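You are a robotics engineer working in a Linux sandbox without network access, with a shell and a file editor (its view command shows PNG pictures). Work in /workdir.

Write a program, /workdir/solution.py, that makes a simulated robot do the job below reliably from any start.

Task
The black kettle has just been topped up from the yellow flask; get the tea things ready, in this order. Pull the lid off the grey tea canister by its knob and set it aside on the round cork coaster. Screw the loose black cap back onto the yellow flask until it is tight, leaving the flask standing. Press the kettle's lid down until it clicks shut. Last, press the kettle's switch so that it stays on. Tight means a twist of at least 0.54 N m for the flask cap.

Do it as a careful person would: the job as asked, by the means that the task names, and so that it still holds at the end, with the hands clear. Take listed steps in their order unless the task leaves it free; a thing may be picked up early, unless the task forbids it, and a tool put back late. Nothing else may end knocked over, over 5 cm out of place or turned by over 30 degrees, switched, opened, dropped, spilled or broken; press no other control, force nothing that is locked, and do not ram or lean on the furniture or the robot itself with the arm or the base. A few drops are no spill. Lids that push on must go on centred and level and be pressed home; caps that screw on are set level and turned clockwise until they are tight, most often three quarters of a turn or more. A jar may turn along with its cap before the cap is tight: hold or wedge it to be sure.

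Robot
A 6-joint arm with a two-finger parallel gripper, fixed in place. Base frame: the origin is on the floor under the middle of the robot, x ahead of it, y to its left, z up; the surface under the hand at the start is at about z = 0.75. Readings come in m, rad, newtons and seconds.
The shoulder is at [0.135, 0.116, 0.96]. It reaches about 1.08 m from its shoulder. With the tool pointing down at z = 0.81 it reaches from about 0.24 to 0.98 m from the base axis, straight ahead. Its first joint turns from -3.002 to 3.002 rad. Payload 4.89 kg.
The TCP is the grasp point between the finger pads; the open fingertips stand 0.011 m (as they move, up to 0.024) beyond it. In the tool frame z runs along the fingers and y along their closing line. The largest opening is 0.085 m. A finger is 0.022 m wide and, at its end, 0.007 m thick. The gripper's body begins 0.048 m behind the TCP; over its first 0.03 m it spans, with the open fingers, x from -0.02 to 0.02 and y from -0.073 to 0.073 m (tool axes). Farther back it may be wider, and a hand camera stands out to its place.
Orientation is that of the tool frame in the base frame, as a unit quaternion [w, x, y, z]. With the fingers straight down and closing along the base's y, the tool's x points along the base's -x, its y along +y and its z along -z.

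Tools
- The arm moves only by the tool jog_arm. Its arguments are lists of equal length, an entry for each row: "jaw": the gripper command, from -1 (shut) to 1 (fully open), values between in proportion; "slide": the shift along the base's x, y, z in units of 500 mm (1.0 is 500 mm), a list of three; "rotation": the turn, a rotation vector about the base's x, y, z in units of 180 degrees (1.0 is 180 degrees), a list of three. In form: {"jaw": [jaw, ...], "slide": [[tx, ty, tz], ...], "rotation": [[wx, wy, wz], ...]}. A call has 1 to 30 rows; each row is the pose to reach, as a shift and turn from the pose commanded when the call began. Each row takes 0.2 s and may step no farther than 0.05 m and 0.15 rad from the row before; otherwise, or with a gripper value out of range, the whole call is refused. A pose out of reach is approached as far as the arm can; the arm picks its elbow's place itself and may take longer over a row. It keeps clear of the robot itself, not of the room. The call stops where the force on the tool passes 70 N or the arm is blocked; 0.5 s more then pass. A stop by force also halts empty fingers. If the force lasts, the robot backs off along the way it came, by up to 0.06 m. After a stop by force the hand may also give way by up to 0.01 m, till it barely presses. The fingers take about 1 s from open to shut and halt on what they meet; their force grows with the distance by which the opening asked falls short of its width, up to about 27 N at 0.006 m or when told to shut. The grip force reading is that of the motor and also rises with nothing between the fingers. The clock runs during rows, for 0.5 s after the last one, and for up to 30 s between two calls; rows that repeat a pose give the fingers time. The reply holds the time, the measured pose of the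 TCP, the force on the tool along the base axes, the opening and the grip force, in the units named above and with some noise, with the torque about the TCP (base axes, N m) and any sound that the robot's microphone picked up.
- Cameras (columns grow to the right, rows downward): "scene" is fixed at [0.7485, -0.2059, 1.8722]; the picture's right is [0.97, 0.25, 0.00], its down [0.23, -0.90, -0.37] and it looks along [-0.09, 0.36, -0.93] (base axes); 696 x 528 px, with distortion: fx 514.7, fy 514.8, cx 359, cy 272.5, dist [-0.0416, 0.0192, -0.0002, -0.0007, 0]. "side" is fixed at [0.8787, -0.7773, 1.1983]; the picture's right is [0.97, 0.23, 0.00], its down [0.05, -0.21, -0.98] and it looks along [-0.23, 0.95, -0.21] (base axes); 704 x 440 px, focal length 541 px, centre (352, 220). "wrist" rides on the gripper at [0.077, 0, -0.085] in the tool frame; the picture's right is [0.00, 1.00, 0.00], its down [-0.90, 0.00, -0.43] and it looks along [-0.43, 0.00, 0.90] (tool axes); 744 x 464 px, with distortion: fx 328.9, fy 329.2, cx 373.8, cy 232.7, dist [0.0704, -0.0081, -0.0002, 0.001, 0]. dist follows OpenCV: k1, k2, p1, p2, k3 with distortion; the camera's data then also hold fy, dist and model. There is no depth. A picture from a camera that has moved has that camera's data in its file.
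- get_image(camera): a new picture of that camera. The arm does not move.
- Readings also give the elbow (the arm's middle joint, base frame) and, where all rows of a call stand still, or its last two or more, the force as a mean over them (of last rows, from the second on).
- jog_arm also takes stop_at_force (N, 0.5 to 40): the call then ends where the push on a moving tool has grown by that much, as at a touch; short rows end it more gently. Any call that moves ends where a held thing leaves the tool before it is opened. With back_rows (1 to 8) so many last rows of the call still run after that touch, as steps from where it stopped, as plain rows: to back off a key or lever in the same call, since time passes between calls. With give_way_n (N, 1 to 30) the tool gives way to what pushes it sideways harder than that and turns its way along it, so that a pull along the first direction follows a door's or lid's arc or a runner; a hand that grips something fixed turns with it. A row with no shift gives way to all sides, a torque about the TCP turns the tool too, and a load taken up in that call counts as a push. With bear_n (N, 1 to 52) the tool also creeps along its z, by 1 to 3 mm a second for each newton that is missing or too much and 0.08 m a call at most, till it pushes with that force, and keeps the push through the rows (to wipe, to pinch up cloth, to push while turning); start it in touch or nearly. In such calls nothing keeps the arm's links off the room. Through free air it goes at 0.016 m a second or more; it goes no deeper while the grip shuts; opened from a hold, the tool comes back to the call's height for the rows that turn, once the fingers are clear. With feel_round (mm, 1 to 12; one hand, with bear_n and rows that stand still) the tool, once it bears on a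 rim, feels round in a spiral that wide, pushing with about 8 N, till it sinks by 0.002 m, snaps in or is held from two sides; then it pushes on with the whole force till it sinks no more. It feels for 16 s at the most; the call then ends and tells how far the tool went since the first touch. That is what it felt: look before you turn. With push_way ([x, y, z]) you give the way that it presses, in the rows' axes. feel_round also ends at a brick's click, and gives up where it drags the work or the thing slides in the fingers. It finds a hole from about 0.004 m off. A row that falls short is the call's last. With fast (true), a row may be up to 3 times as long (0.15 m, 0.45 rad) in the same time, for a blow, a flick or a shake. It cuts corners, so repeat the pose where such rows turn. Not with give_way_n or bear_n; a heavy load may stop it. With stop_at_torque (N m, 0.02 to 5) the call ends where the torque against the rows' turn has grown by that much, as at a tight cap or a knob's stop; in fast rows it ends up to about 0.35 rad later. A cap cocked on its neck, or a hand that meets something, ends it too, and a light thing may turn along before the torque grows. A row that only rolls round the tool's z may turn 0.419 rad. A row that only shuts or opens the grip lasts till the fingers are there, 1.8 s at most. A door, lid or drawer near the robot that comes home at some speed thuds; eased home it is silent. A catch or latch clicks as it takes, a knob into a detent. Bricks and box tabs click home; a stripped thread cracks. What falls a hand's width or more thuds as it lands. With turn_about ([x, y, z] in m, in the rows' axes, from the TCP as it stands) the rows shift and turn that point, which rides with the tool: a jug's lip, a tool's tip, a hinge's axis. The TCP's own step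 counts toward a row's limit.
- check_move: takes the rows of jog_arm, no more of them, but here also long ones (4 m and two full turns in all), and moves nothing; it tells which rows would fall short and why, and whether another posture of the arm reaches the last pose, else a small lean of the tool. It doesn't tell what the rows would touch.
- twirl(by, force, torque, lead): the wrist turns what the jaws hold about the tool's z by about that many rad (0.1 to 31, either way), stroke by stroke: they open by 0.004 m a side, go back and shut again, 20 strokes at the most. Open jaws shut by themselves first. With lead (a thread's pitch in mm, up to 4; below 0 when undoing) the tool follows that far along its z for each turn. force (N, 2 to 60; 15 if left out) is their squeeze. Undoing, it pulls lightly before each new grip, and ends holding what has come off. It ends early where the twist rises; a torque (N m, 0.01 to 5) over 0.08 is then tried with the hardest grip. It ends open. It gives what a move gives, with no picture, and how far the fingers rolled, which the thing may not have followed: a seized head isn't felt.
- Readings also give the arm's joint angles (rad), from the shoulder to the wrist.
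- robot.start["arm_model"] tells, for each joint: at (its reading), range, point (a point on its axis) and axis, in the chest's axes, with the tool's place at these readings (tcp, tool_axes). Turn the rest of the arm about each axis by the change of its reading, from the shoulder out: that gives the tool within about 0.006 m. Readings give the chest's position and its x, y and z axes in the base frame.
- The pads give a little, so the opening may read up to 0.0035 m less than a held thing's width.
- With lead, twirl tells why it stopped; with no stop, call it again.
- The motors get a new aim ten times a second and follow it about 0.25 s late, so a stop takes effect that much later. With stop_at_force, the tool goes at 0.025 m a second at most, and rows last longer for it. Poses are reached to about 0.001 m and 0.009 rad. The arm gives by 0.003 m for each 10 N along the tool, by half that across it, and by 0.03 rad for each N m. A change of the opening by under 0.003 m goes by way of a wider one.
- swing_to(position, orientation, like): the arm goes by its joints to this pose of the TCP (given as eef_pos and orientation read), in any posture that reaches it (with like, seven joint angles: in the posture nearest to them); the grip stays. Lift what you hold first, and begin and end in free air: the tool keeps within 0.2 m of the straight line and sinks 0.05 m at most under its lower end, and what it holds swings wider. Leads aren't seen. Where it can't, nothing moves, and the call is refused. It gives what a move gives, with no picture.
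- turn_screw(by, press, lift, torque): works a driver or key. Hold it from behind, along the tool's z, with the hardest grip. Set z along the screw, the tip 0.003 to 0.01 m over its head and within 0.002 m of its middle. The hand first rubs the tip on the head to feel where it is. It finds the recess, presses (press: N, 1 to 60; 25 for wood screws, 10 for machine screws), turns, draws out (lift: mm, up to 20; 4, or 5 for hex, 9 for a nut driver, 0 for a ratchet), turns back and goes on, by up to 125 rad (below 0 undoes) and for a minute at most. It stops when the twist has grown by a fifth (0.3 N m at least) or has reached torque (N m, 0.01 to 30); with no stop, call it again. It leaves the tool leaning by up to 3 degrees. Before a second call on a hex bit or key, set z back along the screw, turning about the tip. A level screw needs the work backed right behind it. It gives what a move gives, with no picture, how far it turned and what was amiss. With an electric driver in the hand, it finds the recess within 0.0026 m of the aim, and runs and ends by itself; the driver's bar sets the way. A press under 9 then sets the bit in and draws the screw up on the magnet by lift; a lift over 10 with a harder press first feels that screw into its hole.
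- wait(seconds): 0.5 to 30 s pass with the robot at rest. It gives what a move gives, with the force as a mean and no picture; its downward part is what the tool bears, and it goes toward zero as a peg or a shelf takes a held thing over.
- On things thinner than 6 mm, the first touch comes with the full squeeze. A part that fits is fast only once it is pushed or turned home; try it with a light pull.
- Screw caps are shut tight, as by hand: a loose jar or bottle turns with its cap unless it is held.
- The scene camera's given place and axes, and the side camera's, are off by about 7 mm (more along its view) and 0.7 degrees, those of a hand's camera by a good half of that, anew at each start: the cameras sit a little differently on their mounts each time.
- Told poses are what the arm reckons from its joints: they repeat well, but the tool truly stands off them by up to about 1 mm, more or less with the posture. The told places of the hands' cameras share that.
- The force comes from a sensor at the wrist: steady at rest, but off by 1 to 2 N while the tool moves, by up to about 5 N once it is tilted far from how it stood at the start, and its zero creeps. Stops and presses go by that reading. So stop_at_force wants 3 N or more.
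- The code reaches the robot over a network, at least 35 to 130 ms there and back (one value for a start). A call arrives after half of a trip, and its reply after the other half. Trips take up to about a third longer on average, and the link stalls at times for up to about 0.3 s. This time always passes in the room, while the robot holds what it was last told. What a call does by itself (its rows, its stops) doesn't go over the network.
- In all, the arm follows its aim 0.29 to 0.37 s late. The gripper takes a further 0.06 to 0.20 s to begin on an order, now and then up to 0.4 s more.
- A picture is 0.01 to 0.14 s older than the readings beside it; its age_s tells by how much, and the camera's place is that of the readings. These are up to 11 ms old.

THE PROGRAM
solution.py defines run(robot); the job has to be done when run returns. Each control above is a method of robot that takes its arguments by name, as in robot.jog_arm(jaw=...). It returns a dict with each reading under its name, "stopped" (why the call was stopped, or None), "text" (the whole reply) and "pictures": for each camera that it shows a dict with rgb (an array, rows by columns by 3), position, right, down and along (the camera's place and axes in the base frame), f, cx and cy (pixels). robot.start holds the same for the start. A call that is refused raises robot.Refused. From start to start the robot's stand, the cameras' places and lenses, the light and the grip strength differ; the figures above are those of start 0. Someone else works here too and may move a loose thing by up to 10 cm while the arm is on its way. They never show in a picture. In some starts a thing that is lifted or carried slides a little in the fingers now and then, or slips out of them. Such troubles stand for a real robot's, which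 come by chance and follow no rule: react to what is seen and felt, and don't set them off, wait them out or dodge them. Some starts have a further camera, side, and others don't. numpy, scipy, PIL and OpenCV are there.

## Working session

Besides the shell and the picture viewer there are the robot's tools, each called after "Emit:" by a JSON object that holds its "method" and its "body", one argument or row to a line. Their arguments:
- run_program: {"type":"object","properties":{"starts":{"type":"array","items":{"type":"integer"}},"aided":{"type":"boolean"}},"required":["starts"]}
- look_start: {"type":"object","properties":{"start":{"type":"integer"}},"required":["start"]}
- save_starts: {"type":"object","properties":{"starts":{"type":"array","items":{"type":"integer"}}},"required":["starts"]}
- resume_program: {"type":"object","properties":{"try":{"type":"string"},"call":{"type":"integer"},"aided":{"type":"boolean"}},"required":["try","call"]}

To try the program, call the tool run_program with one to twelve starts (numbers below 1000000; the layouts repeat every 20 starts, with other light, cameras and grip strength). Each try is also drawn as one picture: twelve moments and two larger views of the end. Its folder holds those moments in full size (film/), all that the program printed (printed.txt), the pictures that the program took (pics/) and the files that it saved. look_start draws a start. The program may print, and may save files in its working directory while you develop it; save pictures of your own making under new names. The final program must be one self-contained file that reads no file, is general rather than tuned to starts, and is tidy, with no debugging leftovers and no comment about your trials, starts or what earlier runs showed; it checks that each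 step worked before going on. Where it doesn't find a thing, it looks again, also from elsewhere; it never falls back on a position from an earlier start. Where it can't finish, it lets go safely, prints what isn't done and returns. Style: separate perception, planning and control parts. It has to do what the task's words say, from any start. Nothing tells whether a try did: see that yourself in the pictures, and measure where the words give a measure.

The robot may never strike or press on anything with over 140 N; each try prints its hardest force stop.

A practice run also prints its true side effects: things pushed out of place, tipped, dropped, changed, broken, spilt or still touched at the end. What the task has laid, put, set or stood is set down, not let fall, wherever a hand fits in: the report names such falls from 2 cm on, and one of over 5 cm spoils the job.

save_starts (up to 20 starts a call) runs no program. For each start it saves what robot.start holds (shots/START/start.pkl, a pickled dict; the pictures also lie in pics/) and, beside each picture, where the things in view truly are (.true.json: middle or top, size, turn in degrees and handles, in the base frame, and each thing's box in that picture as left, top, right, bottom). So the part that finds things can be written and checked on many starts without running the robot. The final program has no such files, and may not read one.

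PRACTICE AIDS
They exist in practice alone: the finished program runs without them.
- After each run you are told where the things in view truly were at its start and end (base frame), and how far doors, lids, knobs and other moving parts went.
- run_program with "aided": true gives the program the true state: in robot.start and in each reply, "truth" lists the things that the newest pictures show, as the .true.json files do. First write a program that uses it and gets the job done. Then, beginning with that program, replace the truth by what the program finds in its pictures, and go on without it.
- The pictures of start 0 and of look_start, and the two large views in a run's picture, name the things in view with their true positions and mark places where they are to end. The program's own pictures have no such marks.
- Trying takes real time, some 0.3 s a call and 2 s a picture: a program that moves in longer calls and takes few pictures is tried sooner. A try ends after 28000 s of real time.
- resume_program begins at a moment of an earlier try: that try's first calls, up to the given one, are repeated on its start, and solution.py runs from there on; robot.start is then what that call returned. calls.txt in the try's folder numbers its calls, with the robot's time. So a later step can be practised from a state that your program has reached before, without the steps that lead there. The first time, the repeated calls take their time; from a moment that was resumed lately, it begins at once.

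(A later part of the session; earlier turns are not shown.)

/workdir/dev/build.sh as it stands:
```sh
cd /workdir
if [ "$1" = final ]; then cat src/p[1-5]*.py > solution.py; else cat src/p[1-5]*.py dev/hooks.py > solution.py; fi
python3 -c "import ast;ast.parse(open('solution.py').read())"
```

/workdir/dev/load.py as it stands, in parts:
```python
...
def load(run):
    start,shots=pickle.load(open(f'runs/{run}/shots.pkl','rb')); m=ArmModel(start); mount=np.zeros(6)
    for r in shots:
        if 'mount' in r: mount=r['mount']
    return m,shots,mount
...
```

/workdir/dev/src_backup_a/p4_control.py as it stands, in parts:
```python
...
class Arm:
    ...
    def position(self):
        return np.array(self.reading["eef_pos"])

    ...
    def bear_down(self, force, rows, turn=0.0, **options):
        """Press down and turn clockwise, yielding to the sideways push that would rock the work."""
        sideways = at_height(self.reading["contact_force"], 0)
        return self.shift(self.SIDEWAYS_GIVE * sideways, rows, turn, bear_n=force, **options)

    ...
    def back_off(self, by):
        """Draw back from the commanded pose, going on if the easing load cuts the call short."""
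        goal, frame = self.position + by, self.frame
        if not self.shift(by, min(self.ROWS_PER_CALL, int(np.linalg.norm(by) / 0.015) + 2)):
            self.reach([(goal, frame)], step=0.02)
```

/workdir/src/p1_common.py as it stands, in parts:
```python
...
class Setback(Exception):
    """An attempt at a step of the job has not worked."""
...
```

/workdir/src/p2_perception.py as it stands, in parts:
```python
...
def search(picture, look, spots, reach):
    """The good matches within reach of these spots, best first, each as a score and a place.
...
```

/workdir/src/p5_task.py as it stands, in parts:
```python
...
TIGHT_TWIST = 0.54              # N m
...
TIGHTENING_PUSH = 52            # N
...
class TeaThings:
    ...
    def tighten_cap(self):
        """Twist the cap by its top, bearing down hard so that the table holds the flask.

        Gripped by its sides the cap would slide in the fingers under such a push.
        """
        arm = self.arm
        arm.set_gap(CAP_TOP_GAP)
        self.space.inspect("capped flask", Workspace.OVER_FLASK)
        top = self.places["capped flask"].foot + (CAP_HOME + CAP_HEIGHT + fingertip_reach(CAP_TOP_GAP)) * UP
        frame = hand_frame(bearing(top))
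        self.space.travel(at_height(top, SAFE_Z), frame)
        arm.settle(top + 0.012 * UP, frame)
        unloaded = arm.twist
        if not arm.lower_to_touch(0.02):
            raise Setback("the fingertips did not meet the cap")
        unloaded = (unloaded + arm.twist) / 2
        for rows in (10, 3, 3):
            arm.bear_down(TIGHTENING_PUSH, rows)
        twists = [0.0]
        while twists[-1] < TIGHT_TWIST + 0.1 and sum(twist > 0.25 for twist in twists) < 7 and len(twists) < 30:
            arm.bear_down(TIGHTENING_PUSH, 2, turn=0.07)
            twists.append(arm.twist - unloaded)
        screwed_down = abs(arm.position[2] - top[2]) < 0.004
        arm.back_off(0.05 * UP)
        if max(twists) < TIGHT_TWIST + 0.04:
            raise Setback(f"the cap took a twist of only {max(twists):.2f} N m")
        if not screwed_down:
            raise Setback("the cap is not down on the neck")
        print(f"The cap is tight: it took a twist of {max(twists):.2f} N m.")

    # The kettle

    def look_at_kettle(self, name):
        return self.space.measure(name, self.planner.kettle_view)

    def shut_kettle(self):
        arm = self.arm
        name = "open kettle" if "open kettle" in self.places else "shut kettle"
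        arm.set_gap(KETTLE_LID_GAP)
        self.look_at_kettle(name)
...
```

```bash
cd /workdir && cat src/p4_control.py && cat dev/buckle_head.py
```

```text
# ======================================================================================
# Control
# ======================================================================================

class Arm:
    """Moves the arm and keeps its latest readings."""

    ROWS_PER_CALL = 30
    SIDEWAYS_GIVE = 0.00017     # m per N

    def __init__(self, robot, model):
        self.robot = robot
        self.model = model
        self.reading = robot.start
        self.opening = min(self.gap, MAX_GAP)
        self.sounds = []

    @property
    def position(self):
        return np.array(self.reading["eef_pos"])

    @property
    def frame(self):
        w, x, y, z = self.reading["orientation"]
        return Rotation.from_quat([x, y, z, w]).as_matrix()

    @property
    def joints(self):
        return np.array(self.reading["joint angles"])[self.model.moving]

    @property
    def gap(self):
        return self.reading["finger_gap"]

    @property
    def twist(self):
        """The torque on the tool against a clockwise turn, as seen from above."""
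        return self.reading["moment"][2]

    @property
    def stopped(self):
        return self.reading["stopped"]

    @property
    def roll_left(self):
        """How far the wrist can still turn clockwise."""
        return self.model.limits[1, ArmModel.WRIST_ROLL] - self.joints[ArmModel.WRIST_ROLL]

    def heard(self, sound):
        return any(sound in line for line in self.sounds)

    def _jog(self, shifts, turns, **options):
        self.reading = self.robot.jog_arm(jaw=[2 * self.opening / MAX_GAP - 1] * len(shifts),
                                          slide=(np.asarray(shifts) / 0.5).tolist(),
                                          rotation=(np.asarray(turns) / np.pi).tolist(), **options)
        self.sounds += [line for line in self.reading["text"].splitlines() if line.startswith("heard")]

    def shift(self, by, rows, turn=0.0, **options):
        """Shift, and turn clockwise, from the commanded pose. True if nothing stopped it."""
        shares = np.arange(1, rows + 1)[:, None] / rows
        self._jog(shares * np.asarray(by, float), shares * -turn * UP, **options)
        return not self.stopped

    def bear_down(self, force, rows, turn=0.0, **options):
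        """Press down and turn clockwise, yielding to the sideways push that would rock the work."""
        sideways = at_height(self.reading["contact_force"], 0)
        return self.shift(self.SIDEWAYS_GIVE * sideways, rows, turn, bear_n=force, **options)

    def set_gap(self, gap):
        self.opening = gap
        self.shift(np.zeros(3), 1)

    def grip(self):
        self.opening = 0.0
        self.shift(np.zeros(3), 2)

    def holds(self, width):
        return self.opening == 0 and abs(self.gap - width) < 0.004

    def follow(self, poses, step=0.04, **options):
        """Go through these poses, easing in and out. True if the last one was reached."""
        positions = np.array([self.position] + [position for position, _ in poses])
        frames = [self.frame] + [frame for _, frame in poses]
        turns = [rotation_between(first, last) for first, last in zip(frames, frames[1:])]
        lengths = np.maximum(np.linalg.norm(np.diff(positions, axis=0), axis=1) / step,
                             np.linalg.norm(turns, axis=1) / 0.125) + 1e-9
        marks = np.concatenate([[0], np.cumsum(lengths)])
        paces = np.ones(int(marks[-1]) + 2)
        paces[[0, -1]] = 0.5
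        rows = []
        for mark in np.cumsum(paces) / paces.sum() * marks[-1]:
            i = min(np.searchsorted(marks, mark) - 1, len(turns) - 1)
            share = (mark - marks[i]) / lengths[i]
            rows.append((positions[i] + share * (positions[i + 1] - positions[i]),
                         rotation(share * turns[i]) @ frames[i]))
        origin, base = positions[0], frames[0]
        for begin in range(0, len(rows), 22):
            batch = rows[begin:begin + 22]
            self._jog([position - origin for position, _ in batch],
                      [rotation_between(base, frame) for _, frame in batch], **options)
            if self.stopped:
                return False
            origin, base = batch[-1]
        return self.is_at(*poses[-1], tolerance=0.008)

    def is_at(self, position, frame, tolerance):
        return (np.linalg.norm(position - self.position) < tolerance
                and np.linalg.norm(rotation_between(self.frame, frame)) < 10 * tolerance)

    def reach(self, poses, step=0.04, **options):
        """Go through poses that ought to be free."""
        if not self.follow(poses, step, **options):
            raise Setback(f"the arm {self.stopped.split(';')[0] if self.stopped else 'fell short'}")

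    def settle(self, position, frame):
        """Go straight to a pose in free air and trim off what is left of the error."""
        for _ in range(3):
            if not self.is_at(position, frame, tolerance=0.0008):
                self.reach([(position, frame)], step=0.02)

    def lower_to_touch(self, depth, force=4):
        """Sink slowly by up to depth. True if the tool met something."""
        self.shift(-depth * UP, min(self.ROWS_PER_CALL, int(depth / 0.002) + 1), stop_at_force=force)
        return bool(self.stopped) and "force" in self.stopped

    def back_off(self, by):
        """Draw back from the commanded pose, going on if the easing load cuts the call short."""
        goal, frame = self.position + by, self.frame
        if not self.shift(by, min(self.ROWS_PER_CALL, int(np.linalg.norm(by) / 0.015) + 2)):
            self.reach([(goal, frame)], step=0.02)




class M:
    moving = [0, 1, 3, 4, 5, 6]


def st(arm):
    r = arm.reading
    return f"g{r['finger_gap']*1000:.1f}/m{r['gripper_force']:.0f}/z{(r['eef_pos'][2]-.9884)*1000:.1f}/F{r['contact_force'][2]:.0f}({r['contact_force'][0]:.0f},{r['contact_force'][1]:.0f})/T{r['moment'][2]:.2f}"


def retouch(arm, home, frame, gap):
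    arm.back_off((home[2] + 0.035 - arm.position[2]) * UP)
    arm.set_gap(0.06)
    arm.set_gap(gap)
    arm.settle(home + 0.012 * UP, frame)
    arm.lower_to_touch(0.02)
```

```bash
cd /workdir && cp solution.py dev/scratch_last.py && sh dev/build.sh final && md5sum solution.py && tail -40 dev/scratch_last.py && cat src/p1_common.py && ls runs | tail -30
```

```text
4a8ed7f68dd3ef4c50fb38d063b73dbe  solution.py
def run(robot):
    print(robot.start["text"][:200].replace("\n", " "))
    r = robot.get_image(camera="wrist")
    print([(t["name"], t["centre"], t.get("yaw"), t.get("tilt")) for t in r.get("truth", []) if "flask" in t["name"]])
    robot.get_image(camera="side")
"""Get the tea things ready: canister lid onto the coaster, flask capped, kettle shut and on.

The parts, in order: geometry, perception, planning, control and the job itself.
Lengths are in metres and angles in radians; poses are in the robot's base frame.
"""
from collections import defaultdict
from copy import copy
from dataclasses import dataclass
from itertools import product

import cv2
import numpy as np
from scipy.ndimage import gaussian_filter1d
from scipy.spatial.distance import cdist
from scipy.spatial.transform import Rotation

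# ======================================================================================
# Geometry
# ======================================================================================

UP = np.array([0.0, 0.0, 1.0])
TABLE_Z = 0.75
SAFE_Z = TABLE_Z + 0.26         # a TCP this high clears everything but the kettle's open lid
NEAREST, FARTHEST = 0.39, 1.21  # from the base axis: clear of the robot's own stand, and within reach
MAX_GAP = 0.085
CAMERA_IN_TOOL = np.array([0.077, 0.0, -0.085])

# Sizes of the things; heights count from each thing's foot.
CANISTER_RADIUS, CANISTER_HEIGHT = 0.053, 0.135
LID_RADIUS, LID_HEIGHT, LID_SKIRT = 0.056, 0.044, 0.014
KNOB_RADIUS, KNOB_LEVEL = 0.0104, 0.0395
COASTER_RADIUS, COASTER_HEIGHT = 0.050, 0.006
FLASK_RADIUS, FLASK_HEIGHT, MOUTH_RADIUS = 0.038, 0.212, 0.0197
CAP_RADIUS, CAP_HEIGHT = 0.028, 0.022
CAP_SEAT, CAP_HOME = 0.196, 0.193       # the cap's foot on the flask: laid on, and screwed down

# The kettle in its own frame: origin on the table under its axis, x towards the handle.
KETTLE_HINGE = np.array([0.062, 0.0, 0.215])
KETTLE_LID_OPEN = np.radians(82)
KETTLE_LID_RADIUS, KETTLE_LID_TOP = 0.0595, 0.221
KETTLE_SWITCH = np.array([0.055, -0.096, 0.042])


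class Setback(Exception):
    """An attempt at a step of the job has not worked."""


def rotation(vector):
    return Rotation.from_rotvec(vector).as_matrix()


def rotation_between(first, second):
    """The rotation vector, about the base axes, that turns one frame into another."""
    return Rotation.from_matrix(second @ first.T).as_rotvec()


def level_direction(angle):
    return np.array([np.cos(angle), np.sin(angle), 0.0])


def bearing(vector):
    return np.arctan2(vector[1], vector[0])


def level_distance(first, second):
    return np.hypot(first[0] - second[0], first[1] - second[1])


def at_height(point, z):
    return np.array([point[0], point[1], z])


def hand_frame(heading, lean=0.0, roll=0.0):
    """Fingers down, tipped by lean towards heading; at roll 0 the camera trails behind them."""
    return (rotation([0, 0, heading]) @ rotation([0, -lean, 0]) @ np.diag([-1.0, 1.0, -1.0])
            @ rotation([0, 0, roll]))


def fingertip_reach(gap):
    """How far the fingertips stand beyond the TCP at this opening."""
    return 0.024 - 0.013 * (gap / MAX_GAP) ** 3


@dataclass
class Place:
    """Where a thing stands: the middle of its foot and its turn about the vertical."""
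    foot: np.ndarray
    yaw: float = 0.0

    def point(self, local):
        return self.foot + np.asarray(local) @ rotation([0, 0, self.yaw]).T

    def is_near(self, other):
        return level_distance(self.foot, other.foot) < 0.04 and np.cos(self.yaw - other.yaw) > np.cos(0.15)


025_start31
030_start23
030_start25
030_start34
030_start54
030_start69
031_start23
032_start23
033_start1000
033_start1001
033_start1002
033_start1003
033_start1004
033_start1005
033_start1006
033_start1007
033_start1008
033_start1009
033_start1010
033_start1011
034_start1008
035_start1003
036_start1003
037_start1008
038_start1008
039_start1003
040_start1008
041_start1003
042_start1003
043_start1008
```

```bash
cd /workdir && python3 - <<'E'
p='src/p5_task.py'
s=open(p).read()
old=s[s.index("        unloaded = (unloaded + arm.twist) / 2\n"):s.index("    # The kettle\n")]
new='''        unloaded = (unloaded + arm.twist) / 2
        for push in (15, 25, 35, 44, TIGHTENING_PUSH, TIGHTENING_PUSH):
            self.bear_on_cap(top, push, 3)
        twists = [0.0]
        while twists[-1] < TIGHT_TWIST + 0.1 and sum(twist > 0.25 for twist in twists) < 7 and len(twists) < 30:
            self.bear_on_cap(top, TIGHTENING_PUSH, 2, turn=0.07)
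            twists.append(arm.twist - unloaded)
        screwed_down = arm.position[2] - top[2] < 0.004
        arm.back_off(0.05 * UP)
        if max(twists) < TIGHT_TWIST + 0.04:
            raise Setback(f"the cap took a twist of only {max(twists):.2f} N m")
        if not screwed_down:
            raise Setback("the cap is not down on the neck")
        print(f"The cap is tight: it took a twist of {max(twists):.2f} N m.")

    def bear_on_cap(self, top, push, rows, turn=0.0):
        """Press on the cap's top, and lift off at once if the fingers begin to fold under the load."""
        arm = self.arm
        arm.bear_down(push, rows, turn)
        if top[2] - arm.position[2] > 0.0035 or arm.gap > CAP_TOP_GAP + 0.011:
            arm.back_off(0.05 * UP)
            raise Setback("the fingers gave way on the cap's top")

'''
s=s.replace(old,new)
open(p,'w').write(s)
E
cat dev/hooks.py; grep -n "CAP_TOP_GAP" src/*.py; sh dev/build.sh; cat dev/brief.py
```

```text
# ---- debugging hooks (never in the final program) ----
import pickle as _pickle, time as _time, traceback as _tb
_LOG = []
_SHOTS = []
_TN = {'capped flask': 'yellow flask', 'flask': 'yellow flask', 'cap': 'flask cap', 'lid': 'lid', 'coaster': 'coaster', 'open kettle': 'kettle', 'shut kettle': 'kettle'}


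class _Spy:
    def __init__(s, robot):
        s.r = robot; s.start = robot.start; s.Refused = robot.Refused; s.n = 0; s.last = robot.start; s.truth = {}; s.t = 0
        s.see(robot.start)

    def see(s, reply):
        for t in reply.get('truth', []):
            old = s.truth.get(t['name'])
            if t['name'] not in ('cigarette butt', 'mug') and 'centre' in t and old and not (t['name'] in ('flask cap', 'lid') and np.linalg.norm(np.subtract(t['centre'], reply.get('eef_pos', 9))) < 0.05) and np.linalg.norm(np.subtract(old['centre'], t['centre'])) > 0.004:
                _LOG.append(f"      truth {t['name']} {old['centre']} -> {t['centre']} tilt {t.get('tilt')}")
            s.truth[t['name']] = t

    def jog_arm(s, **k):
        s.n += 1
        r = s.last = s.r.jog_arm(**k)
        who = [f.name for f in _tb.extract_stack()[-7:-1] if f.name not in ('_jog', 'shift', 'follow', 'run', '_run')]
        extra = [l[:110] for l in r['text'].splitlines() if l.startswith('heard')]
        _LOG.append(f"{s.n:3d} t{r['time']:.0f} {'/'.join(who[-3:])} n{len(k['jaw'])} p{r['eef_pos']} F{r['contact_force']} M{r['moment']} g{r['finger_gap']} {(r['stopped'] or '')[:70]} {extra or ''}")
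        s.see(r)
        if 'truth' in r:
            for t in r['truth']:
                if t['name'] in ('flask cap', 'lid') and np.linalg.norm(np.subtract(t['centre'], r['eef_pos'])) < 0.05:
                    w, x, y, z = r['orientation']; R = Rotation.from_quat([x, y, z, w]).as_matrix()
                    f = s.truth.get('yellow flask', {})
                    _LOG.append(f"      in hand {t['name']} {((np.subtract(t['centre'], r['eef_pos']) @ R) * 1000).round(1)} tilt {t['tilt']} yaw {t['yaw']} flask {f.get('centre')} {f.get('yaw')} rel {(t['yaw'] - f.get('yaw', 0)) % 360}")
        return r

    def get_image(s, **k):
        s.n += 1
        r = s.r.get_image(**k)
        s.see(r)
        r['arm'] = {a: b for a, b in s.last.items() if a not in ('pictures', 'truth', 'arm_model')}
        r['n'] = s.n
        _SHOTS.append(r)
        _LOG.append(f"{s.n:3d} picture {k['camera']}")
        return r


_run = run


def run(robot):
    spy = _Spy(robot)
    g = globals()

    def wrap(name, tell):
        f = g[name]

        def w(*a, **k):
            r = f(*a, **k); _LOG.append('      ' + tell(a, k, r)); return r
        g[name] = w

    def err(look, place):
        name = next((n for n, l in LOOKS.items() if l is look), '?')
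        t = spy.truth.get(_TN.get(name))
        e = ((place.foot[:2] - t['centre'][:2]) * 1000).round(1) if t and 'kettle' not in name else ''
        if _SHOTS: _SHOTS[-1].setdefault('fits', []).append((name, place.foot, place.yaw))
        return f"{name} {place.foot.round(4)} yaw {np.degrees(place.yaw):.1f} err {e}"
    wrap('search', lambda a, k, r: f"search {r[0][0]:.2f} " + err(a[1], r[0][1]) if r else 'search none ' + next(n for n, l in LOOKS.items() if l is a[1]))
    wrap('fit_outline', lambda a, k, r: f"fit {r[1]:.2f} " + err(a[1], r[0]))
    wrap('fit_mount', lambda a, k, r: (_SHOTS[-1].update(mount=r[0]), f"mount {(r[0] * 1000).round(1)} mouth {r[1].round(4)} worst {r[2] * 1000:.2f}")[1])
    init = Setback.__init__
    Setback.__init__ = lambda s, *a: (init(s, *a), _LOG.append(f'!!!!! {a}'), print('setback', spy.n, *a))[0]
    t0 = _time.time()
    try:
        _run(spy)
    finally:
        open('log.txt', 'w').write('\n'.join(_LOG) + '\n')
        _pickle.dump((robot.start, _SHOTS), open('shots.pkl', 'wb'))
        print('calls', spy.n, 'sim', spy.last['time'], 'real', round(_time.time() - t0))
src/p3_planning.py:8:CAP_TOP_GAP = 0.031                             # both fingertips inside the rim of the cap's top
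src/p5_task.py:365:        arm.set_gap(CAP_TOP_GAP)
src/p5_task.py:367:        top = self.places["capped flask"].foot + (CAP_HOME + CAP_HEIGHT + fingertip_reach(CAP_TOP_GAP)) * UP
src/p5_task.py:393:        if top[2] - arm.position[2] > 0.0035 or arm.gap > CAP_TOP_GAP + 0.011:
import sys,glob,re
for d in sorted(sum((glob.glob(f'runs/{a}*') for a in sys.argv[1:]),[])):
    L=open(d+'/log.txt').read().splitlines()
    tw=[float(re.search(r'M\[[^,]*, [^,]*, ([^\]]*)\]',l).group(1)) for l in L if re.search(r'tighten_cap/bear_down n(2|3) ',l)]
    sc={}
    for l in L:
        m=re.match(r' +(search|fit) ([\d.]+) ([a-z ]+) \[',l)
        if m: k=(m.group(3),m.group(1)); sc[k]=min(sc.get(k,9),float(m.group(2)))
    z=[(m.group(1),m.group(2)) for l in L for m in [re.search(r'(\w+)/lower_to_touch n\d+ p\[[^,]*, [^,]*, ([^\]]*)\]',l)] if m]
    print(d[5:],'tw',tw,'z',*[b for a,b in z],'|',*[f"{n[:6]} {sc.get((n,'search'),0):.2f}/{sc.get((n,'fit'),0):.2f}" for n in('flask','lid','coaster','cap','capped flask','kettle')],'worst',*re.findall(r'worst ([\d.]+)','\n'.join(L)))
    for l in L:
        if '!!!' in l or 'truth' in l and not re.search('kettle (lid|switch)',l) or 'heard' in l and not re.search(r"heard: (pop|click)'\]",l): print('    ',l.strip()[:60] if 'heard' in l else l.strip()[:150],l[l.find("['heard"):] if 'heard' in l else '')
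```

Emit:
{"method": "run_program", "body": {
  "starts": [1003,1008,1012,1013,1014,1015,1016,1017,1018,1019,1020,1021]
}}

```text
start 1003: the program ran to its end; ended at 198 s after 95 calls; force stops 0; side effects: none; picture: runs/044_start1003/film.png
truly, at the start (base frame, m): canister middle [0.9, -0.08, 0.817], turned -90.0 degrees; yellow flask middle [0.6, -0.08, 0.856], turned -90.0 degrees; kettle lid middle [0.585, 0.33, 1.022], turned to 82.0 degrees (shut 0.0, open 82.0); kettle switch middle [0.588, 0.233, 0.788], turned to 0.0 degrees (shut 0.0, open 14.0)
truly, at the end (base frame, m): canister middle [0.9, -0.08, 0.817], turned -90.0 degrees; yellow flask middle [0.599, -0.08, 0.856], turned -89.0 degrees; kettle lid middle [0.536, 0.33, 0.965], turned to -0.0 degrees (shut 0.0, open 82.0); kettle switch middle [0.587, 0.234, 0.779], turned to 14.0 degrees (shut 0.0, open 14.0); flask cap middle [0.599, -0.08, 0.954], turned 11.0 degrees; kettle middle [0.564, 0.33, 0.864], turned 0.0 degrees; mug middle [0.48, 0.09, 0.797], turned -70.0 degrees; kettle base plug middle [0.73, 0.488, 0.9], turned 0.0 degrees; teaspoon middle [0.6, 0.17, 0.757], turned 2.0 degrees; kettle base middle [0.532, 0.33, 0.761], turned 0.0 degrees
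truly, parts that move: kettle lid turns from 0 (shut) to 82 (open) degrees: 82 at the start, -0 to 82 on the way, -0 at the end; kettle switch turns from 0 (shut) to 14 (open) degrees: 0 at the start, 0 to 14 on the way, 14 at the end; surface cleaner bottle trigger turns from 0 (shut) to 20 (open) degrees: -0 at the start, -0 to -0 on the way, -0 at the end
The cap is tight: it took a twist of 0.66 N m.
The tea things are ready.
calls 95 sim 197.6 real 163

start 1008: the program ran to its end; ended at 214 s after 94 calls; force stops 0; side effects: none; picture: runs/044_start1008/film.png
truly, at the start (base frame, m): canister middle [0.95, -0.08, 0.817], turned -90.0 degrees; yellow flask middle [0.65, -0.08, 0.856], turned -90.0 degrees; kettle lid middle [0.635, 0.331, 1.022], turned to 82.0 degrees (shut 0.0, open 82.0); kettle switch middle [0.637, 0.233, 0.788], turned to 0.0 degrees (shut 0.0, open 14.0)
truly, at the end (base frame, m): canister middle [0.95, -0.08, 0.817], turned -90.0 degrees; yellow flask middle [0.648, -0.081, 0.856], turned -89.0 degrees; kettle lid middle [0.586, 0.331, 0.965], turned to -0.0 degrees (shut 0.0, open 82.0); kettle switch middle [0.637, 0.234, 0.779], turned to 14.0 degrees (shut 0.0, open 14.0); flask cap middle [0.648, -0.081, 0.954], turned 11.0 degrees; kettle middle [0.614, 0.33, 0.864], turned 0.0 degrees; mug middle [0.53, 0.09, 0.797], turned -70.0 degrees; kettle base plug middle [0.78, 0.488, 0.9], turned 0.0 degrees; teaspoon middle [0.65, 0.17, 0.757], turned 2.0 degrees; kettle base middle [0.582, 0.33, 0.761], turned 0.0 degrees
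truly, parts that move: kettle lid turns from 0 (shut) to 82 (open) degrees: 82 at the start, -0 to 82 on the way, -0 at the end; kettle switch turns from 0 (shut) to 14 (open) degrees: 0 at the start, 0 to 14 on the way, 14 at the end; left desk drawer slides from 0 (shut) to 290 (open) mm: 0 at the start, 0 to 0 on the way, 0 at the end; middle desk drawer slides from 0 (shut) to 290 (open) mm: 0 at the start, 0 to 0 on the way, 0 at the end
The cap is tight: it took a twist of 0.66 N m.
The tea things are ready.
calls 94 sim 213.4 real 169

start 1012: the program ran to its end; ended at 207 s after 99 calls; force stops 0; side effects: none; picture: runs/044_start1012/film.png
truly, at the start (base frame, m): canister middle [0.85, -0.08, 0.817], turned -90.0 degrees; yellow flask middle [0.55, -0.08, 0.856], turned -90.0 degrees; kettle lid middle [0.535, 0.331, 1.022], turned to 82.0 degrees (shut 0.0, open 82.0); kettle switch middle [0.537, 0.233, 0.788], turned to 0.0 degrees (shut 0.0, open 14.0); kettle middle [0.513, 0.33, 0.864], turned 0.0 degrees
truly, at the end (base frame, m): canister middle [0.85, -0.08, 0.817], turned -90.0 degrees; yellow flask middle [0.549, -0.08, 0.856], turned -94.0 degrees; kettle lid middle [0.486, 0.331, 0.965], turned to -0.0 degrees (shut 0.0, open 82.0); kettle switch middle [0.537, 0.234, 0.779], turned to 14.0 degrees (shut 0.0, open 14.0); flask cap middle [0.549, -0.08, 0.954], turned 4.0 degrees; kettle middle [0.513, 0.33, 0.864], turned 0.0 degrees; mug middle [0.43, 0.09, 0.797], turned -70.0 degrees; kettle base plug middle [0.68, 0.488, 0.9], turned 0.0 degrees; teaspoon middle [0.55, 0.17, 0.757], turned 2.0 degrees; kettle base middle [0.482, 0.33, 0.761], turned 0.0 degrees
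truly, parts that move: kettle lid turns from 0 (shut) to 82 (open) degrees: 82 at the start, -0 to 82 on the way, -0 at the end; kettle switch turns from 0 (shut) to 14 (open) degrees: 0 at the start, 0 to 14 on the way, 14 at the end; surface cleaner bottle trigger turns from 0 (shut) to 20 (open) degrees: -0 at the start, -0 to -0 on the way, -0 at the end
The cap is tight: it took a twist of 0.69 N m.
The tea things are ready.
calls 99 sim 207.2 real 164

start 1013: the program ran to its end; ended at 236 s after 106 calls; force stops 0; side effects: none; picture: runs/044_start1013/film.png
truly, at the start (base frame, m): canister middle [0.85, -0.13, 0.817], turned -90.0 degrees; yellow flask middle [0.55, -0.13, 0.856], turned -90.0 degrees; kettle lid middle [0.535, 0.28, 1.022], turned to 82.0 degrees (shut 0.0, open 82.0); kettle switch middle [0.538, 0.183, 0.788], turned to 0.0 degrees (shut 0.0, open 14.0); mug middle [0.43, 0.04, 0.797], turned -70.0 degrees
truly, at the end (base frame, m): canister middle [0.85, -0.13, 0.817], turned -90.0 degrees; yellow flask middle [0.55, -0.13, 0.856], turned -89.0 degrees; kettle lid middle [0.486, 0.28, 0.965], turned to -0.0 degrees (shut 0.0, open 82.0); kettle switch middle [0.537, 0.184, 0.779], turned to 14.0 degrees (shut 0.0, open 14.0); flask cap middle [0.55, -0.13, 0.954], turned 7.0 degrees; kettle middle [0.514, 0.28, 0.864], turned 0.0 degrees; mug middle [0.43, 0.04, 0.797], turned -70.0 degrees; kettle base plug middle [0.68, 0.438, 0.9], turned 0.0 degrees; teaspoon middle [0.55, 0.12, 0.757], turned 2.0 degrees; kettle base middle [0.482, 0.28, 0.761], turned 0.0 degrees
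truly, parts that move: kettle lid turns from 0 (shut) to 82 (open) degrees: 82 at the start, -0 to 82 on the way, -0 at the end; kettle switch turns from 0 (shut) to 14 (open) degrees: 0 at the start, 0 to 14 on the way, 14 at the end; surface cleaner bottle trigger turns from 0 (shut) to 20 (open) degrees: -0 at the start, -0 to -0 on the way, -0 at the end
The cap is tight: it took a twist of 0.68 N m.
The tea things are ready.
calls 106 sim 235.4 real 183

start 1014: the program ran to its end; ended at 240 s after 117 calls; force stops 0; side effects: none; picture: runs/044_start1014/film.png
truly, at the start (base frame, m): canister middle [0.9, -0.08, 0.817], turned -90.0 degrees; yellow flask middle [0.6, -0.08, 0.856], turned -90.0 degrees; kettle lid middle [0.585, 0.331, 1.022], turned to 82.0 degrees (shut 0.0, open 82.0); kettle switch middle [0.587, 0.233, 0.788], turned to 0.0 degrees (shut 0.0, open 14.0)
truly, at the end (base frame, m): canister middle [0.9, -0.08, 0.817], turned -90.0 degrees; yellow flask middle [0.6, -0.08, 0.856], turned -90.0 degrees; kettle lid middle [0.536, 0.331, 0.965], turned to -0.0 degrees (shut 0.0, open 82.0); kettle switch middle [0.587, 0.234, 0.779], turned to 14.0 degrees (shut 0.0, open 14.0); flask cap middle [0.6, -0.08, 0.954], turned 10.0 degrees; kettle middle [0.564, 0.33, 0.864], turned 0.0 degrees; mug middle [0.48, 0.09, 0.797], turned -70.0 degrees; kettle base plug middle [0.73, 0.488, 0.9], turned 0.0 degrees; teaspoon middle [0.6, 0.17, 0.757], turned 2.0 degrees; kettle base middle [0.532, 0.33, 0.761], turned 0.0 degrees
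truly, parts that move: kettle lid turns from 0 (shut) to 82 (open) degrees: 82 at the start, -0 to 82 on the way, -0 at the end; kettle switch turns from 0 (shut) to 14 (open) degrees: 0 at the start, 0 to 14 on the way, 14 at the end
setback 80 the cap took a twist of only 0.52 N m
Setback: the cap took a twist of only 0.52 N m.
The cap is tight: it took a twist of 0.71 N m.
The tea things are ready.
calls 117 sim 240.4 real 169

start 1015: the program ran to its end; ended at 225 s after 99 calls; force stops 0; side effects: none; picture: runs/044_start1015/film.png
truly, at the start (base frame, m): canister middle [0.85, -0.13, 0.817], turned -90.0 degrees; yellow flask middle [0.55, -0.13, 0.856], turned -90.0 degrees; kettle lid middle [0.535, 0.28, 1.022], turned to 82.0 degrees (shut 0.0, open 82.0); kettle switch middle [0.538, 0.183, 0.788], turned to 0.0 degrees (shut 0.0, open 14.0); kettle middle [0.514, 0.28, 0.864], turned 0.0 degrees
truly, at the end (base frame, m): canister middle [0.85, -0.13, 0.817], turned -90.0 degrees; yellow flask middle [0.55, -0.13, 0.856], turned -90.0 degrees; kettle lid middle [0.486, 0.28, 0.965], turned to -0.0 degrees (shut 0.0, open 82.0); kettle switch middle [0.537, 0.184, 0.779], turned to 14.0 degrees (shut 0.0, open 14.0); flask cap middle [0.55, -0.13, 0.954], turned 7.0 degrees; kettle middle [0.514, 0.28, 0.864], turned 0.0 degrees; mug middle [0.43, 0.04, 0.797], turned -70.0 degrees; kettle base plug middle [0.68, 0.438, 0.9], turned 0.0 degrees; teaspoon middle [0.55, 0.12, 0.757], turned 2.0 degrees; kettle base middle [0.482, 0.28, 0.761], turned 0.0 degrees
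truly, parts that move: kettle lid turns from 0 (shut) to 82 (open) degrees: 82 at the start, -0 to 82 on the way, -0 at the end; kettle switch turns from 0 (shut) to 14 (open) degrees: 0 at the start, 0 to 14 on the way, 14 at the end; surface cleaner bottle trigger turns from 0 (shut) to 20 (open) degrees: -0 at the start, -0 to -0 on the way, -0 at the end
The cap is tight: it took a twist of 0.71 N m.
The tea things are ready.
calls 99 sim 225.2 real 168

start 1016: the program ran to its end; ended at 220 s after 100 calls; force stops 0; side effects: none; picture: runs/044_start1016/film.png
truly, at the start (base frame, m): canister middle [0.9, -0.08, 0.817], turned -90.0 degrees; yellow flask middle [0.6, -0.08, 0.856], turned -90.0 degrees; kettle lid middle [0.585, 0.33, 1.022], turned to 82.0 degrees (shut 0.0, open 82.0); kettle switch middle [0.588, 0.233, 0.788], turned to 0.0 degrees (shut 0.0, open 14.0)
truly, at the end (base frame, m): canister middle [0.9, -0.08, 0.817], turned -90.0 degrees; yellow flask middle [0.599, -0.083, 0.856], turned -92.0 degrees; kettle lid middle [0.536, 0.33, 0.965], turned to -0.0 degrees (shut 0.0, open 82.0); kettle switch middle [0.587, 0.234, 0.779], turned to 14.0 degrees (shut 0.0, open 14.0); flask cap middle [0.599, -0.083, 0.954], turned 7.0 degrees; kettle middle [0.564, 0.33, 0.864], turned 0.0 degrees; mug middle [0.48, 0.09, 0.797], turned -70.0 degrees; kettle base plug middle [0.73, 0.488, 0.9], turned 0.0 degrees; teaspoon middle [0.6, 0.17, 0.757], turned 2.0 degrees; kettle base middle [0.532, 0.33, 0.761], turned 0.0 degrees
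truly, parts that move: kettle lid turns from 0 (shut) to 82 (open) degrees: 82 at the start, -0 to 82 on the way, -0 at the end; kettle switch turns from 0 (shut) to 14 (open) degrees: 0 at the start, 0 to 14 on the way, 14 at the end; left desk drawer slides from 0 (shut) to 290 (open) mm: 0 at the start, 0 to 0 on the way, 0 at the end; middle desk drawer slides from 0 (shut) to 290 (open) mm: 0 at the start, 0 to 0 on the way, 0 at the end; surface cleaner bottle trigger turns from 0 (shut) to 20 (open) degrees: -0 at the start, -0 to -0 on the way, -0 at the end
The cap is tight: it took a twist of 0.70 N m.
The tea things are ready.
calls 100 sim 219.4 real 168

start 1017: the program ran to its end; ended at 240 s after 116 calls; force stops 0; side effects: none; picture: runs/044_start1017/film.png
truly, at the start (base frame, m): canister middle [0.9, -0.08, 0.817], turned -90.0 degrees; yellow flask middle [0.6, -0.08, 0.856], turned -90.0 degrees; kettle lid middle [0.585, 0.33, 1.022], turned to 82.0 degrees (shut 0.0, open 82.0); kettle switch middle [0.588, 0.233, 0.788], turned to 0.0 degrees (shut 0.0, open 14.0)
truly, at the end (base frame, m): canister middle [0.9, -0.08, 0.817], turned -90.0 degrees; yellow flask middle [0.596, -0.08, 0.856], turned -99.0 degrees; kettle lid middle [0.536, 0.33, 0.965], turned to -0.0 degrees (shut 0.0, open 82.0); kettle switch middle [0.587, 0.234, 0.779], turned to 14.0 degrees (shut 0.0, open 14.0); flask cap middle [0.596, -0.08, 0.954], turned 2.0 degrees; kettle middle [0.564, 0.33, 0.864], turned 0.0 degrees; mug middle [0.48, 0.09, 0.797], turned -70.0 degrees; kettle base plug middle [0.73, 0.488, 0.9], turned 0.0 degrees; teaspoon middle [0.6, 0.17, 0.757], turned 2.0 degrees; kettle base middle [0.532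, 0.33, 0.761], turned 0.0 degrees
truly, parts that move: kettle lid turns from 0 (shut) to 82 (open) degrees: 82 at the start, -0 to 82 on the way, -0 at the end; kettle switch turns from 0 (shut) to 14 (open) degrees: 0 at the start, 0 to 14 on the way, 14 at the end; surface cleaner bottle trigger turns from 0 (shut) to 20 (open) degrees: -0 at the start, -0 to -0 on the way, -0 at the end
setback 80 the fingers gave way on the cap's top
Setback: the fingers gave way on the cap's top.
The cap is tight: it took a twist of 0.69 N m.
The tea things are ready.
calls 116 sim 240.0 real 178

start 1018: the program ran to its end; ended at 206 s after 94 calls; force stops 0; side effects: none; picture: runs/044_start1018/film.png
truly, at the start (base frame, m): canister middle [0.9, -0.08, 0.817], turned -90.0 degrees; yellow flask middle [0.6, -0.08, 0.856], turned -90.0 degrees; kettle lid middle [0.585, 0.33, 1.022], turned to 82.0 degrees (shut 0.0, open 82.0); kettle switch middle [0.588, 0.233, 0.788], turned to 0.0 degrees (shut 0.0, open 14.0); kettle middle [0.564, 0.33, 0.864], turned 0.0 degrees
truly, at the end (base frame, m): canister middle [0.9, -0.08, 0.817], turned -90.0 degrees; yellow flask middle [0.597, -0.081, 0.856], turned -96.0 degrees; kettle lid middle [0.536, 0.33, 0.965], turned to -0.0 degrees (shut 0.0, open 82.0); kettle switch middle [0.587, 0.234, 0.779], turned to 14.0 degrees (shut 0.0, open 14.0); flask cap middle [0.597, -0.081, 0.954], turned 2.0 degrees; kettle middle [0.564, 0.33, 0.864], turned 0.0 degrees; mug middle [0.48, 0.09, 0.797], turned -70.0 degrees; kettle base plug middle [0.73, 0.488, 0.9], turned 0.0 degrees; teaspoon middle [0.6, 0.17, 0.757], turned 2.0 degrees; kettle base middle [0.532, 0.33, 0.761], turned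 0.0 degrees
truly, parts that move: kettle lid turns from 0 (shut) to 82 (open) degrees: 82 at the start, -0 to 82 on the way, -0 at the end; kettle switch turns from 0 (shut) to 14 (open) degrees: 0 at the start, 0 to 14 on the way, 14 at the end; left desk drawer slides from 0 (shut) to 290 (open) mm: 0 at the start, 0 to 0 on the way, 0 at the end; surface cleaner bottle trigger turns from 0 (shut) to 20 (open) degrees: -0 at the start, -0 to -0 on the way, -0 at the end
The cap is tight: it took a twist of 0.74 N m.
The tea things are ready.
calls 94 sim 206.1 real 152

start 1019: the program ran to its end; ended at 212 s after 96 calls; force stops 0; side effects: none; picture: runs/044_start1019/film.png
truly, at the start (base frame, m): canister middle [0.9, -0.08, 0.817], turned -90.0 degrees; yellow flask middle [0.6, -0.08, 0.856], turned -90.0 degrees; kettle lid middle [0.585, 0.33, 1.022], turned to 82.0 degrees (shut 0.0, open 82.0); kettle switch middle [0.588, 0.233, 0.788], turned to 0.0 degrees (shut 0.0, open 14.0)
truly, at the end (base frame, m): canister middle [0.9, -0.08, 0.817], turned -90.0 degrees; yellow flask middle [0.599, -0.08, 0.856], turned -91.0 degrees; kettle lid middle [0.536, 0.33, 0.965], turned to -0.0 degrees (shut 0.0, open 82.0); kettle switch middle [0.587, 0.234, 0.779], turned to 14.0 degrees (shut 0.0, open 14.0); flask cap middle [0.599, -0.08, 0.954], turned 10.0 degrees; kettle middle [0.564, 0.33, 0.864], turned 0.0 degrees; mug middle [0.48, 0.09, 0.797], turned -70.0 degrees; kettle base plug middle [0.73, 0.488, 0.9], turned 0.0 degrees; teaspoon middle [0.6, 0.17, 0.757], turned 2.0 degrees; kettle base middle [0.532, 0.33, 0.761], turned 0.0 degrees
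truly, parts that move: kettle lid turns from 0 (shut) to 82 (open) degrees: 82 at the start, -0 to 82 on the way, -0 at the end; kettle switch turns from 0 (shut) to 14 (open) degrees: 0 at the start, 0 to 14 on the way, 14 at the end
The cap is tight: it took a twist of 0.64 N m.
The tea things are ready.
calls 96 sim 211.6 real 154

start 1020: the program ran to its end; ended at 293 s after 136 calls; force stops 0; side effects: none; picture: runs/044_start1020/film.png
truly, at the start (base frame, m): canister middle [0.95, -0.08, 0.817], turned -90.0 degrees; yellow flask middle [0.65, -0.08, 0.856], turned -90.0 degrees; kettle lid middle [0.635, 0.33, 1.022], turned to 82.0 degrees (shut 0.0, open 82.0); kettle switch middle [0.638, 0.233, 0.788], turned to 0.0 degrees (shut 0.0, open 14.0)
truly, at the end (base frame, m): canister middle [0.95, -0.08, 0.817], turned -90.0 degrees; yellow flask middle [0.65, -0.081, 0.856], turned -91.0 degrees; kettle lid middle [0.586, 0.33, 0.965], turned to -0.0 degrees (shut 0.0, open 82.0); kettle switch middle [0.637, 0.234, 0.779], turned to 14.0 degrees (shut 0.0, open 14.0); flask cap middle [0.65, -0.081, 0.954], turned 11.0 degrees; kettle middle [0.614, 0.33, 0.864], turned 0.0 degrees; mug middle [0.53, 0.09, 0.797], turned -70.0 degrees; kettle base plug middle [0.78, 0.488, 0.9], turned 0.0 degrees; teaspoon middle [0.65, 0.17, 0.757], turned 2.0 degrees; kettle base middle [0.582, 0.33, 0.761], turned 0.0 degrees
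truly, parts that move: kettle lid turns from 0 (shut) to 82 (open) degrees: 82 at the start, -0 to 82 on the way, -0 at the end; kettle switch turns from 0 (shut) to 14 (open) degrees: 0 at the start, 0 to 14 on the way, 14 at the end
setback 80 the fingers gave way on the cap's top
Setback: the fingers gave way on the cap's top.
setback 102 the fingers gave way on the cap's top
Setback: the fingers gave way on the cap's top.
The cap is tight: it took a twist of 0.67 N m.
The tea things are ready.
calls 136 sim 293.1 real 192

start 1021: the program ran to its end; ended at 234 s after 110 calls; force stops 0; side effects: none; picture: runs/044_start1021/film.png
truly, at the start (base frame, m): canister middle [0.85, -0.08, 0.817], turned -90.0 degrees; yellow flask middle [0.55, -0.08, 0.856], turned -90.0 degrees; kettle lid middle [0.535, 0.33, 1.022], turned to 82.0 degrees (shut 0.0, open 82.0); kettle switch middle [0.538, 0.233, 0.788], turned to 0.0 degrees (shut 0.0, open 14.0)
truly, at the end (base frame, m): canister middle [0.85, -0.08, 0.817], turned -90.0 degrees; yellow flask middle [0.55, -0.081, 0.856], turned -91.0 degrees; kettle lid middle [0.486, 0.33, 0.965], turned to -0.0 degrees (shut 0.0, open 82.0); kettle switch middle [0.537, 0.234, 0.779], turned to 14.0 degrees (shut 0.0, open 14.0); flask cap middle [0.55, -0.081, 0.954], turned 6.0 degrees; kettle middle [0.514, 0.33, 0.864], turned 0.0 degrees; mug middle [0.43, 0.09, 0.797], turned -70.0 degrees; kettle base plug middle [0.68, 0.488, 0.9], turned 0.0 degrees; teaspoon middle [0.55, 0.17, 0.757], turned 2.0 degrees; kettle base middle [0.482, 0.33, 0.761], turned 0.0 degrees
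truly, parts that move: kettle lid turns from 0 (shut) to 82 (open) degrees: 82 at the start, -0 to 82 on the way, -0 at the end; kettle switch turns from 0 (shut) to 14 (open) degrees: 0 at the start, 0 to 14 on the way, 14 at the end; left desk drawer slides from 0 (shut) to 290 (open) mm: 0 at the start, 0 to 0 on the way, 0 at the end; middle desk drawer slides from 0 (shut) to 290 (open) mm: 0 at the start, 0 to 0 on the way, 0 at the end
setback 74 the fingers gave way on the cap's top
Setback: the fingers gave way on the cap's top.
The cap is tight: it took a twist of 0.70 N m.
The tea things are ready.
calls 110 sim 234.3 real 178
```

```bash
cd /workdir && cat > dev/tight.py <<'E'
import sys,glob,re
for d in sorted(sum((glob.glob(f'runs/{a}*') for a in sys.argv[1:]),[])):
    L=open(d+'/log.txt').read().splitlines()
    print(d[5:])
    out=[]
    for l in L:
        if '!!!' in l: out.append('\n   '+l+'\n  ')
        m=re.search(r'^ *(\d+) t\d+ \S*tighten_cap/(bear_on_cap/bear_down|lower_to_touch|bear_down) n(\d+) p\[([^\]]*)\] F\[([^\]]*)\] M\[([^\]]*)\] g([\d.]+)',l)
        if m:
            p,F,M=[[float(x) for x in m.group(i).split(',')] for i in (4,5,6)]
            out.append(f"{m.group(1)}:g{float(m.group(7))*1000:.0f}/z{(p[2]-.9884)*1000:.1f}/F{F[2]:.0f}({F[0]:.0f},{F[1]:.0f})/T{M[2]:.2f}")
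    print('  ',*out)
E
python3 dev/tight.py 044
```

```text
044_start1003
   66:g31/z0.8/F1(0,-0)/T0.02 67:g32/z0.3/F14(-2,1)/T0.02 68:g32/z-0.2/F25(-4,1)/T0.00 69:g32/z-0.4/F33(-2,1)/T0.01 70:g33/z-0.6/F44(-3,2)/T0.02 71:g32/z-0.6/F51(-4,2)/T0.00 72:g32/z-0.6/F50(-1,1)/T0.00 73:g33/z-0.5/F53(-0,1)/T0.45 74:g33/z-0.6/F52(-1,1)/T0.60 75:g33/z-0.6/F52(-0,0)/T0.67
044_start1008
   65:g31/z0.7/F1(-0,-0)/T0.00 66:g32/z0.2/F15(-2,1)/T0.00 67:g32/z-0.6/F24(0,3)/T0.00 68:g33/z-0.8/F34(-0,3)/T-0.01 69:g33/z-0.9/F43(-2,4)/T-0.01 70:g34/z-1.0/F51(-4,3)/T-0.01 71:g34/z-1.0/F51(-2,2)/T-0.01 72:g34/z-1.0/F51(1,1)/T0.52 73:g34/z-1.0/F51(1,0)/T0.63 74:g34/z-1.1/F51(1,0)/T0.66
044_start1012
   68:g31/z0.8/F1(-0,0)/T0.02 69:g32/z0.3/F14(-3,1)/T0.02 70:g33/z0.0/F23(-2,2)/T0.02 71:g34/z-0.3/F34(-5,1)/T0.03 72:g35/z-0.6/F44(-3,2)/T0.02 73:g36/z-1.2/F50(-3,2)/T0.00 74:g36/z-1.2/F50(-2,0)/T0.01 75:g37/z-1.3/F53(0,2)/T0.48 76:g37/z-1.3/F52(-1,-0)/T0.62 77:g37/z-1.4/F52(-0,1)/T0.70
044_start1013
   77:g31/z0.5/F1(0,-0)/T-0.01 78:g31/z0.1/F16(-3,1)/T-0.02 79:g32/z-0.1/F25(-2,1)/T-0.02 80:g32/z-0.3/F34(-3,2)/T-0.02 81:g33/z-0.4/F43(-2,2)/T-0.02 82:g33/z-0.5/F52(-4,2)/T-0.01 83:g33/z-0.4/F52(-1,2)/T-0.01 84:g33/z-0.6/F51(0,2)/T0.46 85:g33/z-0.6/F51(-0,1)/T0.59 86:g33/z-0.6/F51(0,1)/T0.66
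044_start1014
   65:g31/z0.0/F2(0,-0)/T0.01 66:g32/z-0.4/F14(-2,1)/T0.01 67:g36/z-1.8/F20(-0,-1)/T0.00 68:g31/z-1.0/F34(-3,-0)/T0.01 69:g34/z-1.9/F40(-2,1)/T-0.01 70:g33/z-1.7/F51(-4,2)/T0.00 71:g33/z-1.7/F51(-2,1)/T0.01 72:g33/z-1.7/F51(-2,-1)/T0.48 73:g33/z-1.8/F50(-1,-2)/T0.53 74:g34/z-2.0/F50(1,-1)/T0.50 75:g34/z-2.3/F51(-1,-3)/T0.51 76:g34/z-2.7/F51(-1,-2)/T0.43 77:g35/z-3.1/F50(-1,-2)/T0.44 78:g36/z-3.4/F51(-2,-3)/T0.37 
   !!!!! ('the cap took a twist of only 0.52 N m',)
   89:g31/z0.0/F1(-0,0)/T-0.01 90:g31/z-0.4/F15(-2,1)/T-0.01 91:g32/z-0.7/F25(-0,1)/T-0.01 92:g32/z-0.8/F34(-4,2)/T0.02 93:g33/z-1.0/F43(-2,2)/T0.03 94:g32/z-1.0/F52(-3,2)/T0.00 95:g32/z-1.0/F52(1,1)/T0.01 96:g32/z-1.0/F52(-1,1)/T0.59 97:g32/z-1.1/F51(1,1)/T0.70
044_start1015
   70:g31/z0.3/F1(-0,0)/T0.02 71:g31/z-0.2/F15(-2,1)/T0.01 72:g32/z-0.3/F24(-2,1)/T0.01 73:g32/z-0.5/F35(-3,1)/T0.00 74:g33/z-0.7/F44(-4,2)/T0.00 75:g34/z-0.9/F53(-3,1)/T-0.01 76:g34/z-0.9/F52(-0,2)/T-0.01 77:g34/z-0.9/F53(-1,2)/T0.47 78:g34/z-1.0/F52(-1,1)/T0.60 79:g34/z-1.1/F52(-1,1)/T0.73
044_start1016
   71:g31/z0.5/F-0(-0,-1)/T0.00 72:g32/z0.0/F18(-2,1)/T0.00 73:g32/z0.0/F25(-3,1)/T0.00 74:g32/z-0.2/F35(-1,1)/T0.00 75:g33/z-0.4/F44(-3,2)/T-0.01 76:g34/z-0.5/F50(-2,2)/T0.00 77:g34/z-0.5/F52(-2,3)/T0.01 78:g34/z-0.9/F52(-2,3)/T0.45 79:g34/z-0.9/F51(1,-0)/T0.55 80:g34/z-0.9/F54(1,-0)/T0.70
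044_start1017
   66:g32/z0.5/F1(0,-0)/T0.01 67:g23/z1.1/F16(-2,-4)/T0.04 68:g33/z-0.6/F25(-2,-1)/T0.02 69:g32/z-0.7/F34(-2,-1)/T0.00 70:g34/z-1.0/F44(-3,0)/T0.01 71:g35/z-1.3/F50(-4,0)/T0.01 72:g36/z-1.3/F51(-3,1)/T0.02 73:g35/z-1.3/F50(-0,0)/T0.43 74:g36/z-1.5/F52(0,-0)/T0.54 75:g36/z-1.9/F52(-0,0)/T0.51 76:g38/z-2.7/F50(-2,-2)/T0.25 77:g38/z-3.2/F49(-0,-2)/T0.38 78:g41/z-4.6/F50(-1,-1)/T0.26 
   !!!!! ("the fingers gave way on the cap's top",)
   88:g31/z0.4/F1(0,0)/T0.00 89:g32/z0.1/F13(-2,0)/T0.02 90:g32/z-0.1/F25(-2,0)/T0.00 91:g32/z-0.3/F32(-3,-0)/T0.01 92:g33/z-0.4/F44(-4,2)/T0.00 93:g34/z-0.6/F53(-2,2)/T0.00 94:g34/z-0.6/F53(-2,2)/T0.00 95:g34/z-0.6/F53(-2,0)/T0.69
044_start1018
   65:g31/z0.6/F0(-0,-0)/T-0.01 66:g32/z0.1/F16(-3,1)/T0.00 67:g32/z-0.1/F24(-2,1)/T0.00 68:g33/z-0.4/F33(-3,1)/T-0.03 69:g35/z-0.7/F44(-2,2)/T-0.03 70:g36/z-1.0/F53(-3,1)/T-0.01 71:g36/z-1.2/F53(-3,1)/T-0.02 72:g36/z-1.2/F52(0,2)/T0.47 73:g36/z-1.2/F52(0,2)/T0.59 74:g36/z-1.2/F52(-0,0)/T0.73
044_start1019
   67:g32/z0.6/F0(0,0)/T0.00 68:g32/z-0.3/F15(-1,1)/T0.01 69:g32/z-0.5/F24(0,1)/T0.00 70:g33/z-0.8/F35(-2,1)/T0.00 71:g33/z-1.0/F45(-3,1)/T0.00 72:g34/z-1.2/F50(-3,1)/T-0.01 73:g34/z-1.3/F52(-2,1)/T-0.01 74:g34/z-1.2/F50(-0,2)/T0.50 75:g34/z-1.3/F52(-2,0)/T0.63 76:g34/z-1.4/F51(-0,-1)/T0.64
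044_start1020
   66:g32/z-0.3/F2(0,-0)/T-0.01 67:g32/z-0.6/F14(-2,1)/T0.00 68:g32/z-1.6/F24(-2,-0)/T0.01 69:g32/z-1.8/F30(-0,-0)/T-0.01 70:g34/z-2.1/F44(-2,0)/T0.00 71:g35/z-2.4/F52(-3,1)/T0.00 72:g35/z-2.3/F51(-1,1)/T0.00 73:g35/z-2.3/F51(-0,0)/T0.47 74:g35/z-2.5/F50(-0,0)/T0.51 75:g34/z-2.5/F52(-1,-1)/T0.43 76:g34/z-2.8/F52(-2,-1)/T0.47 77:g35/z-3.2/F50(-1,-1)/T0.44 78:g35/z-3.6/F51(-0,-2)/T0.39 
   !!!!! ("the fingers gave way on the cap's top",)
   88:g32/z-0.4/F2(1,-0)/T0.00 89:g32/z-0.8/F14(-2,-0)/T-0.01 90:g33/z-1.3/F23(-2,4)/T-0.02 91:g33/z-1.6/F34(-2,3)/T0.00 92:g34/z-1.8/F43(-1,4)/T-0.01 93:g34/z-2.3/F51(-1,3)/T-0.02 94:g34/z-2.4/F53(-2,3)/T-0.02 95:g34/z-2.5/F54(0,2)/T0.59 96:g35/z-2.7/F52(-0,-0)/T0.55 97:g35/z-3.0/F52(0,-1)/T0.52 98:g35/z-3.3/F50(-0,-2)/T0.46 99:g36/z-3.5/F52(-0,-3)/T0.43 100:g36/z-4.0/F51(-1,-1)/T0.37 
   !!!!! ("the fingers gave way on the cap's top",)
   109:g31/z-0.3/F2(0,-0)/T0.00 110:g32/z-0.7/F16(-2,0)/T-0.01 111:g32/z-1.0/F24(-3,1)/T-0.01 112:g33/z-1.3/F35(-1,0)/T0.00 113:g32/z-1.3/F43(-3,1)/T-0.02 114:g33/z-1.4/F51(-4,1)/T-0.02 115:g33/z-1.4/F51(-0,0)/T0.00 116:g33/z-1.4/F51(-1,2)/T0.67
044_start1021
   64:g32/z0.3/F1(-0,-0)/T-0.01 65:g32/z-0.1/F14(-2,1)/T0.00 66:g30/z-0.5/F25(-2,1)/T0.00 67:g31/z-0.8/F35(-3,1)/T0.00 68:g36/z-3.5/F38(-2,-3)/T0.02 69:g35/z-3.5/F52(-4,-2)/T0.01 70:g35/z-3.5/F50(-2,-1)/T-0.01 71:g35/z-3.5/F52(-2,-1)/T0.36 72:g36/z-4.0/F49(1,-2)/T0.30 
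   !!!!! ("the fingers gave way on the cap's top",)
   81:g31/z0.3/F1(-0,-0)/T0.00 82:g31/z-0.1/F14(-2,1)/T-0.01 83:g32/z-0.2/F26(-4,2)/T0.00 84:g32/z-0.5/F35(-4,2)/T-0.01 85:g33/z-0.6/F45(-6,2)/T0.01 86:g32/z-0.6/F51(-3,2)/T-0.02 87:g32/z-0.6/F50(-1,1)/T-0.01 88:g33/z-0.8/F52(-1,2)/T0.42 89:g33/z-0.8/F52(-0,2)/T0.63 90:g33/z-0.8/F52(-0,1)/T0.70
```

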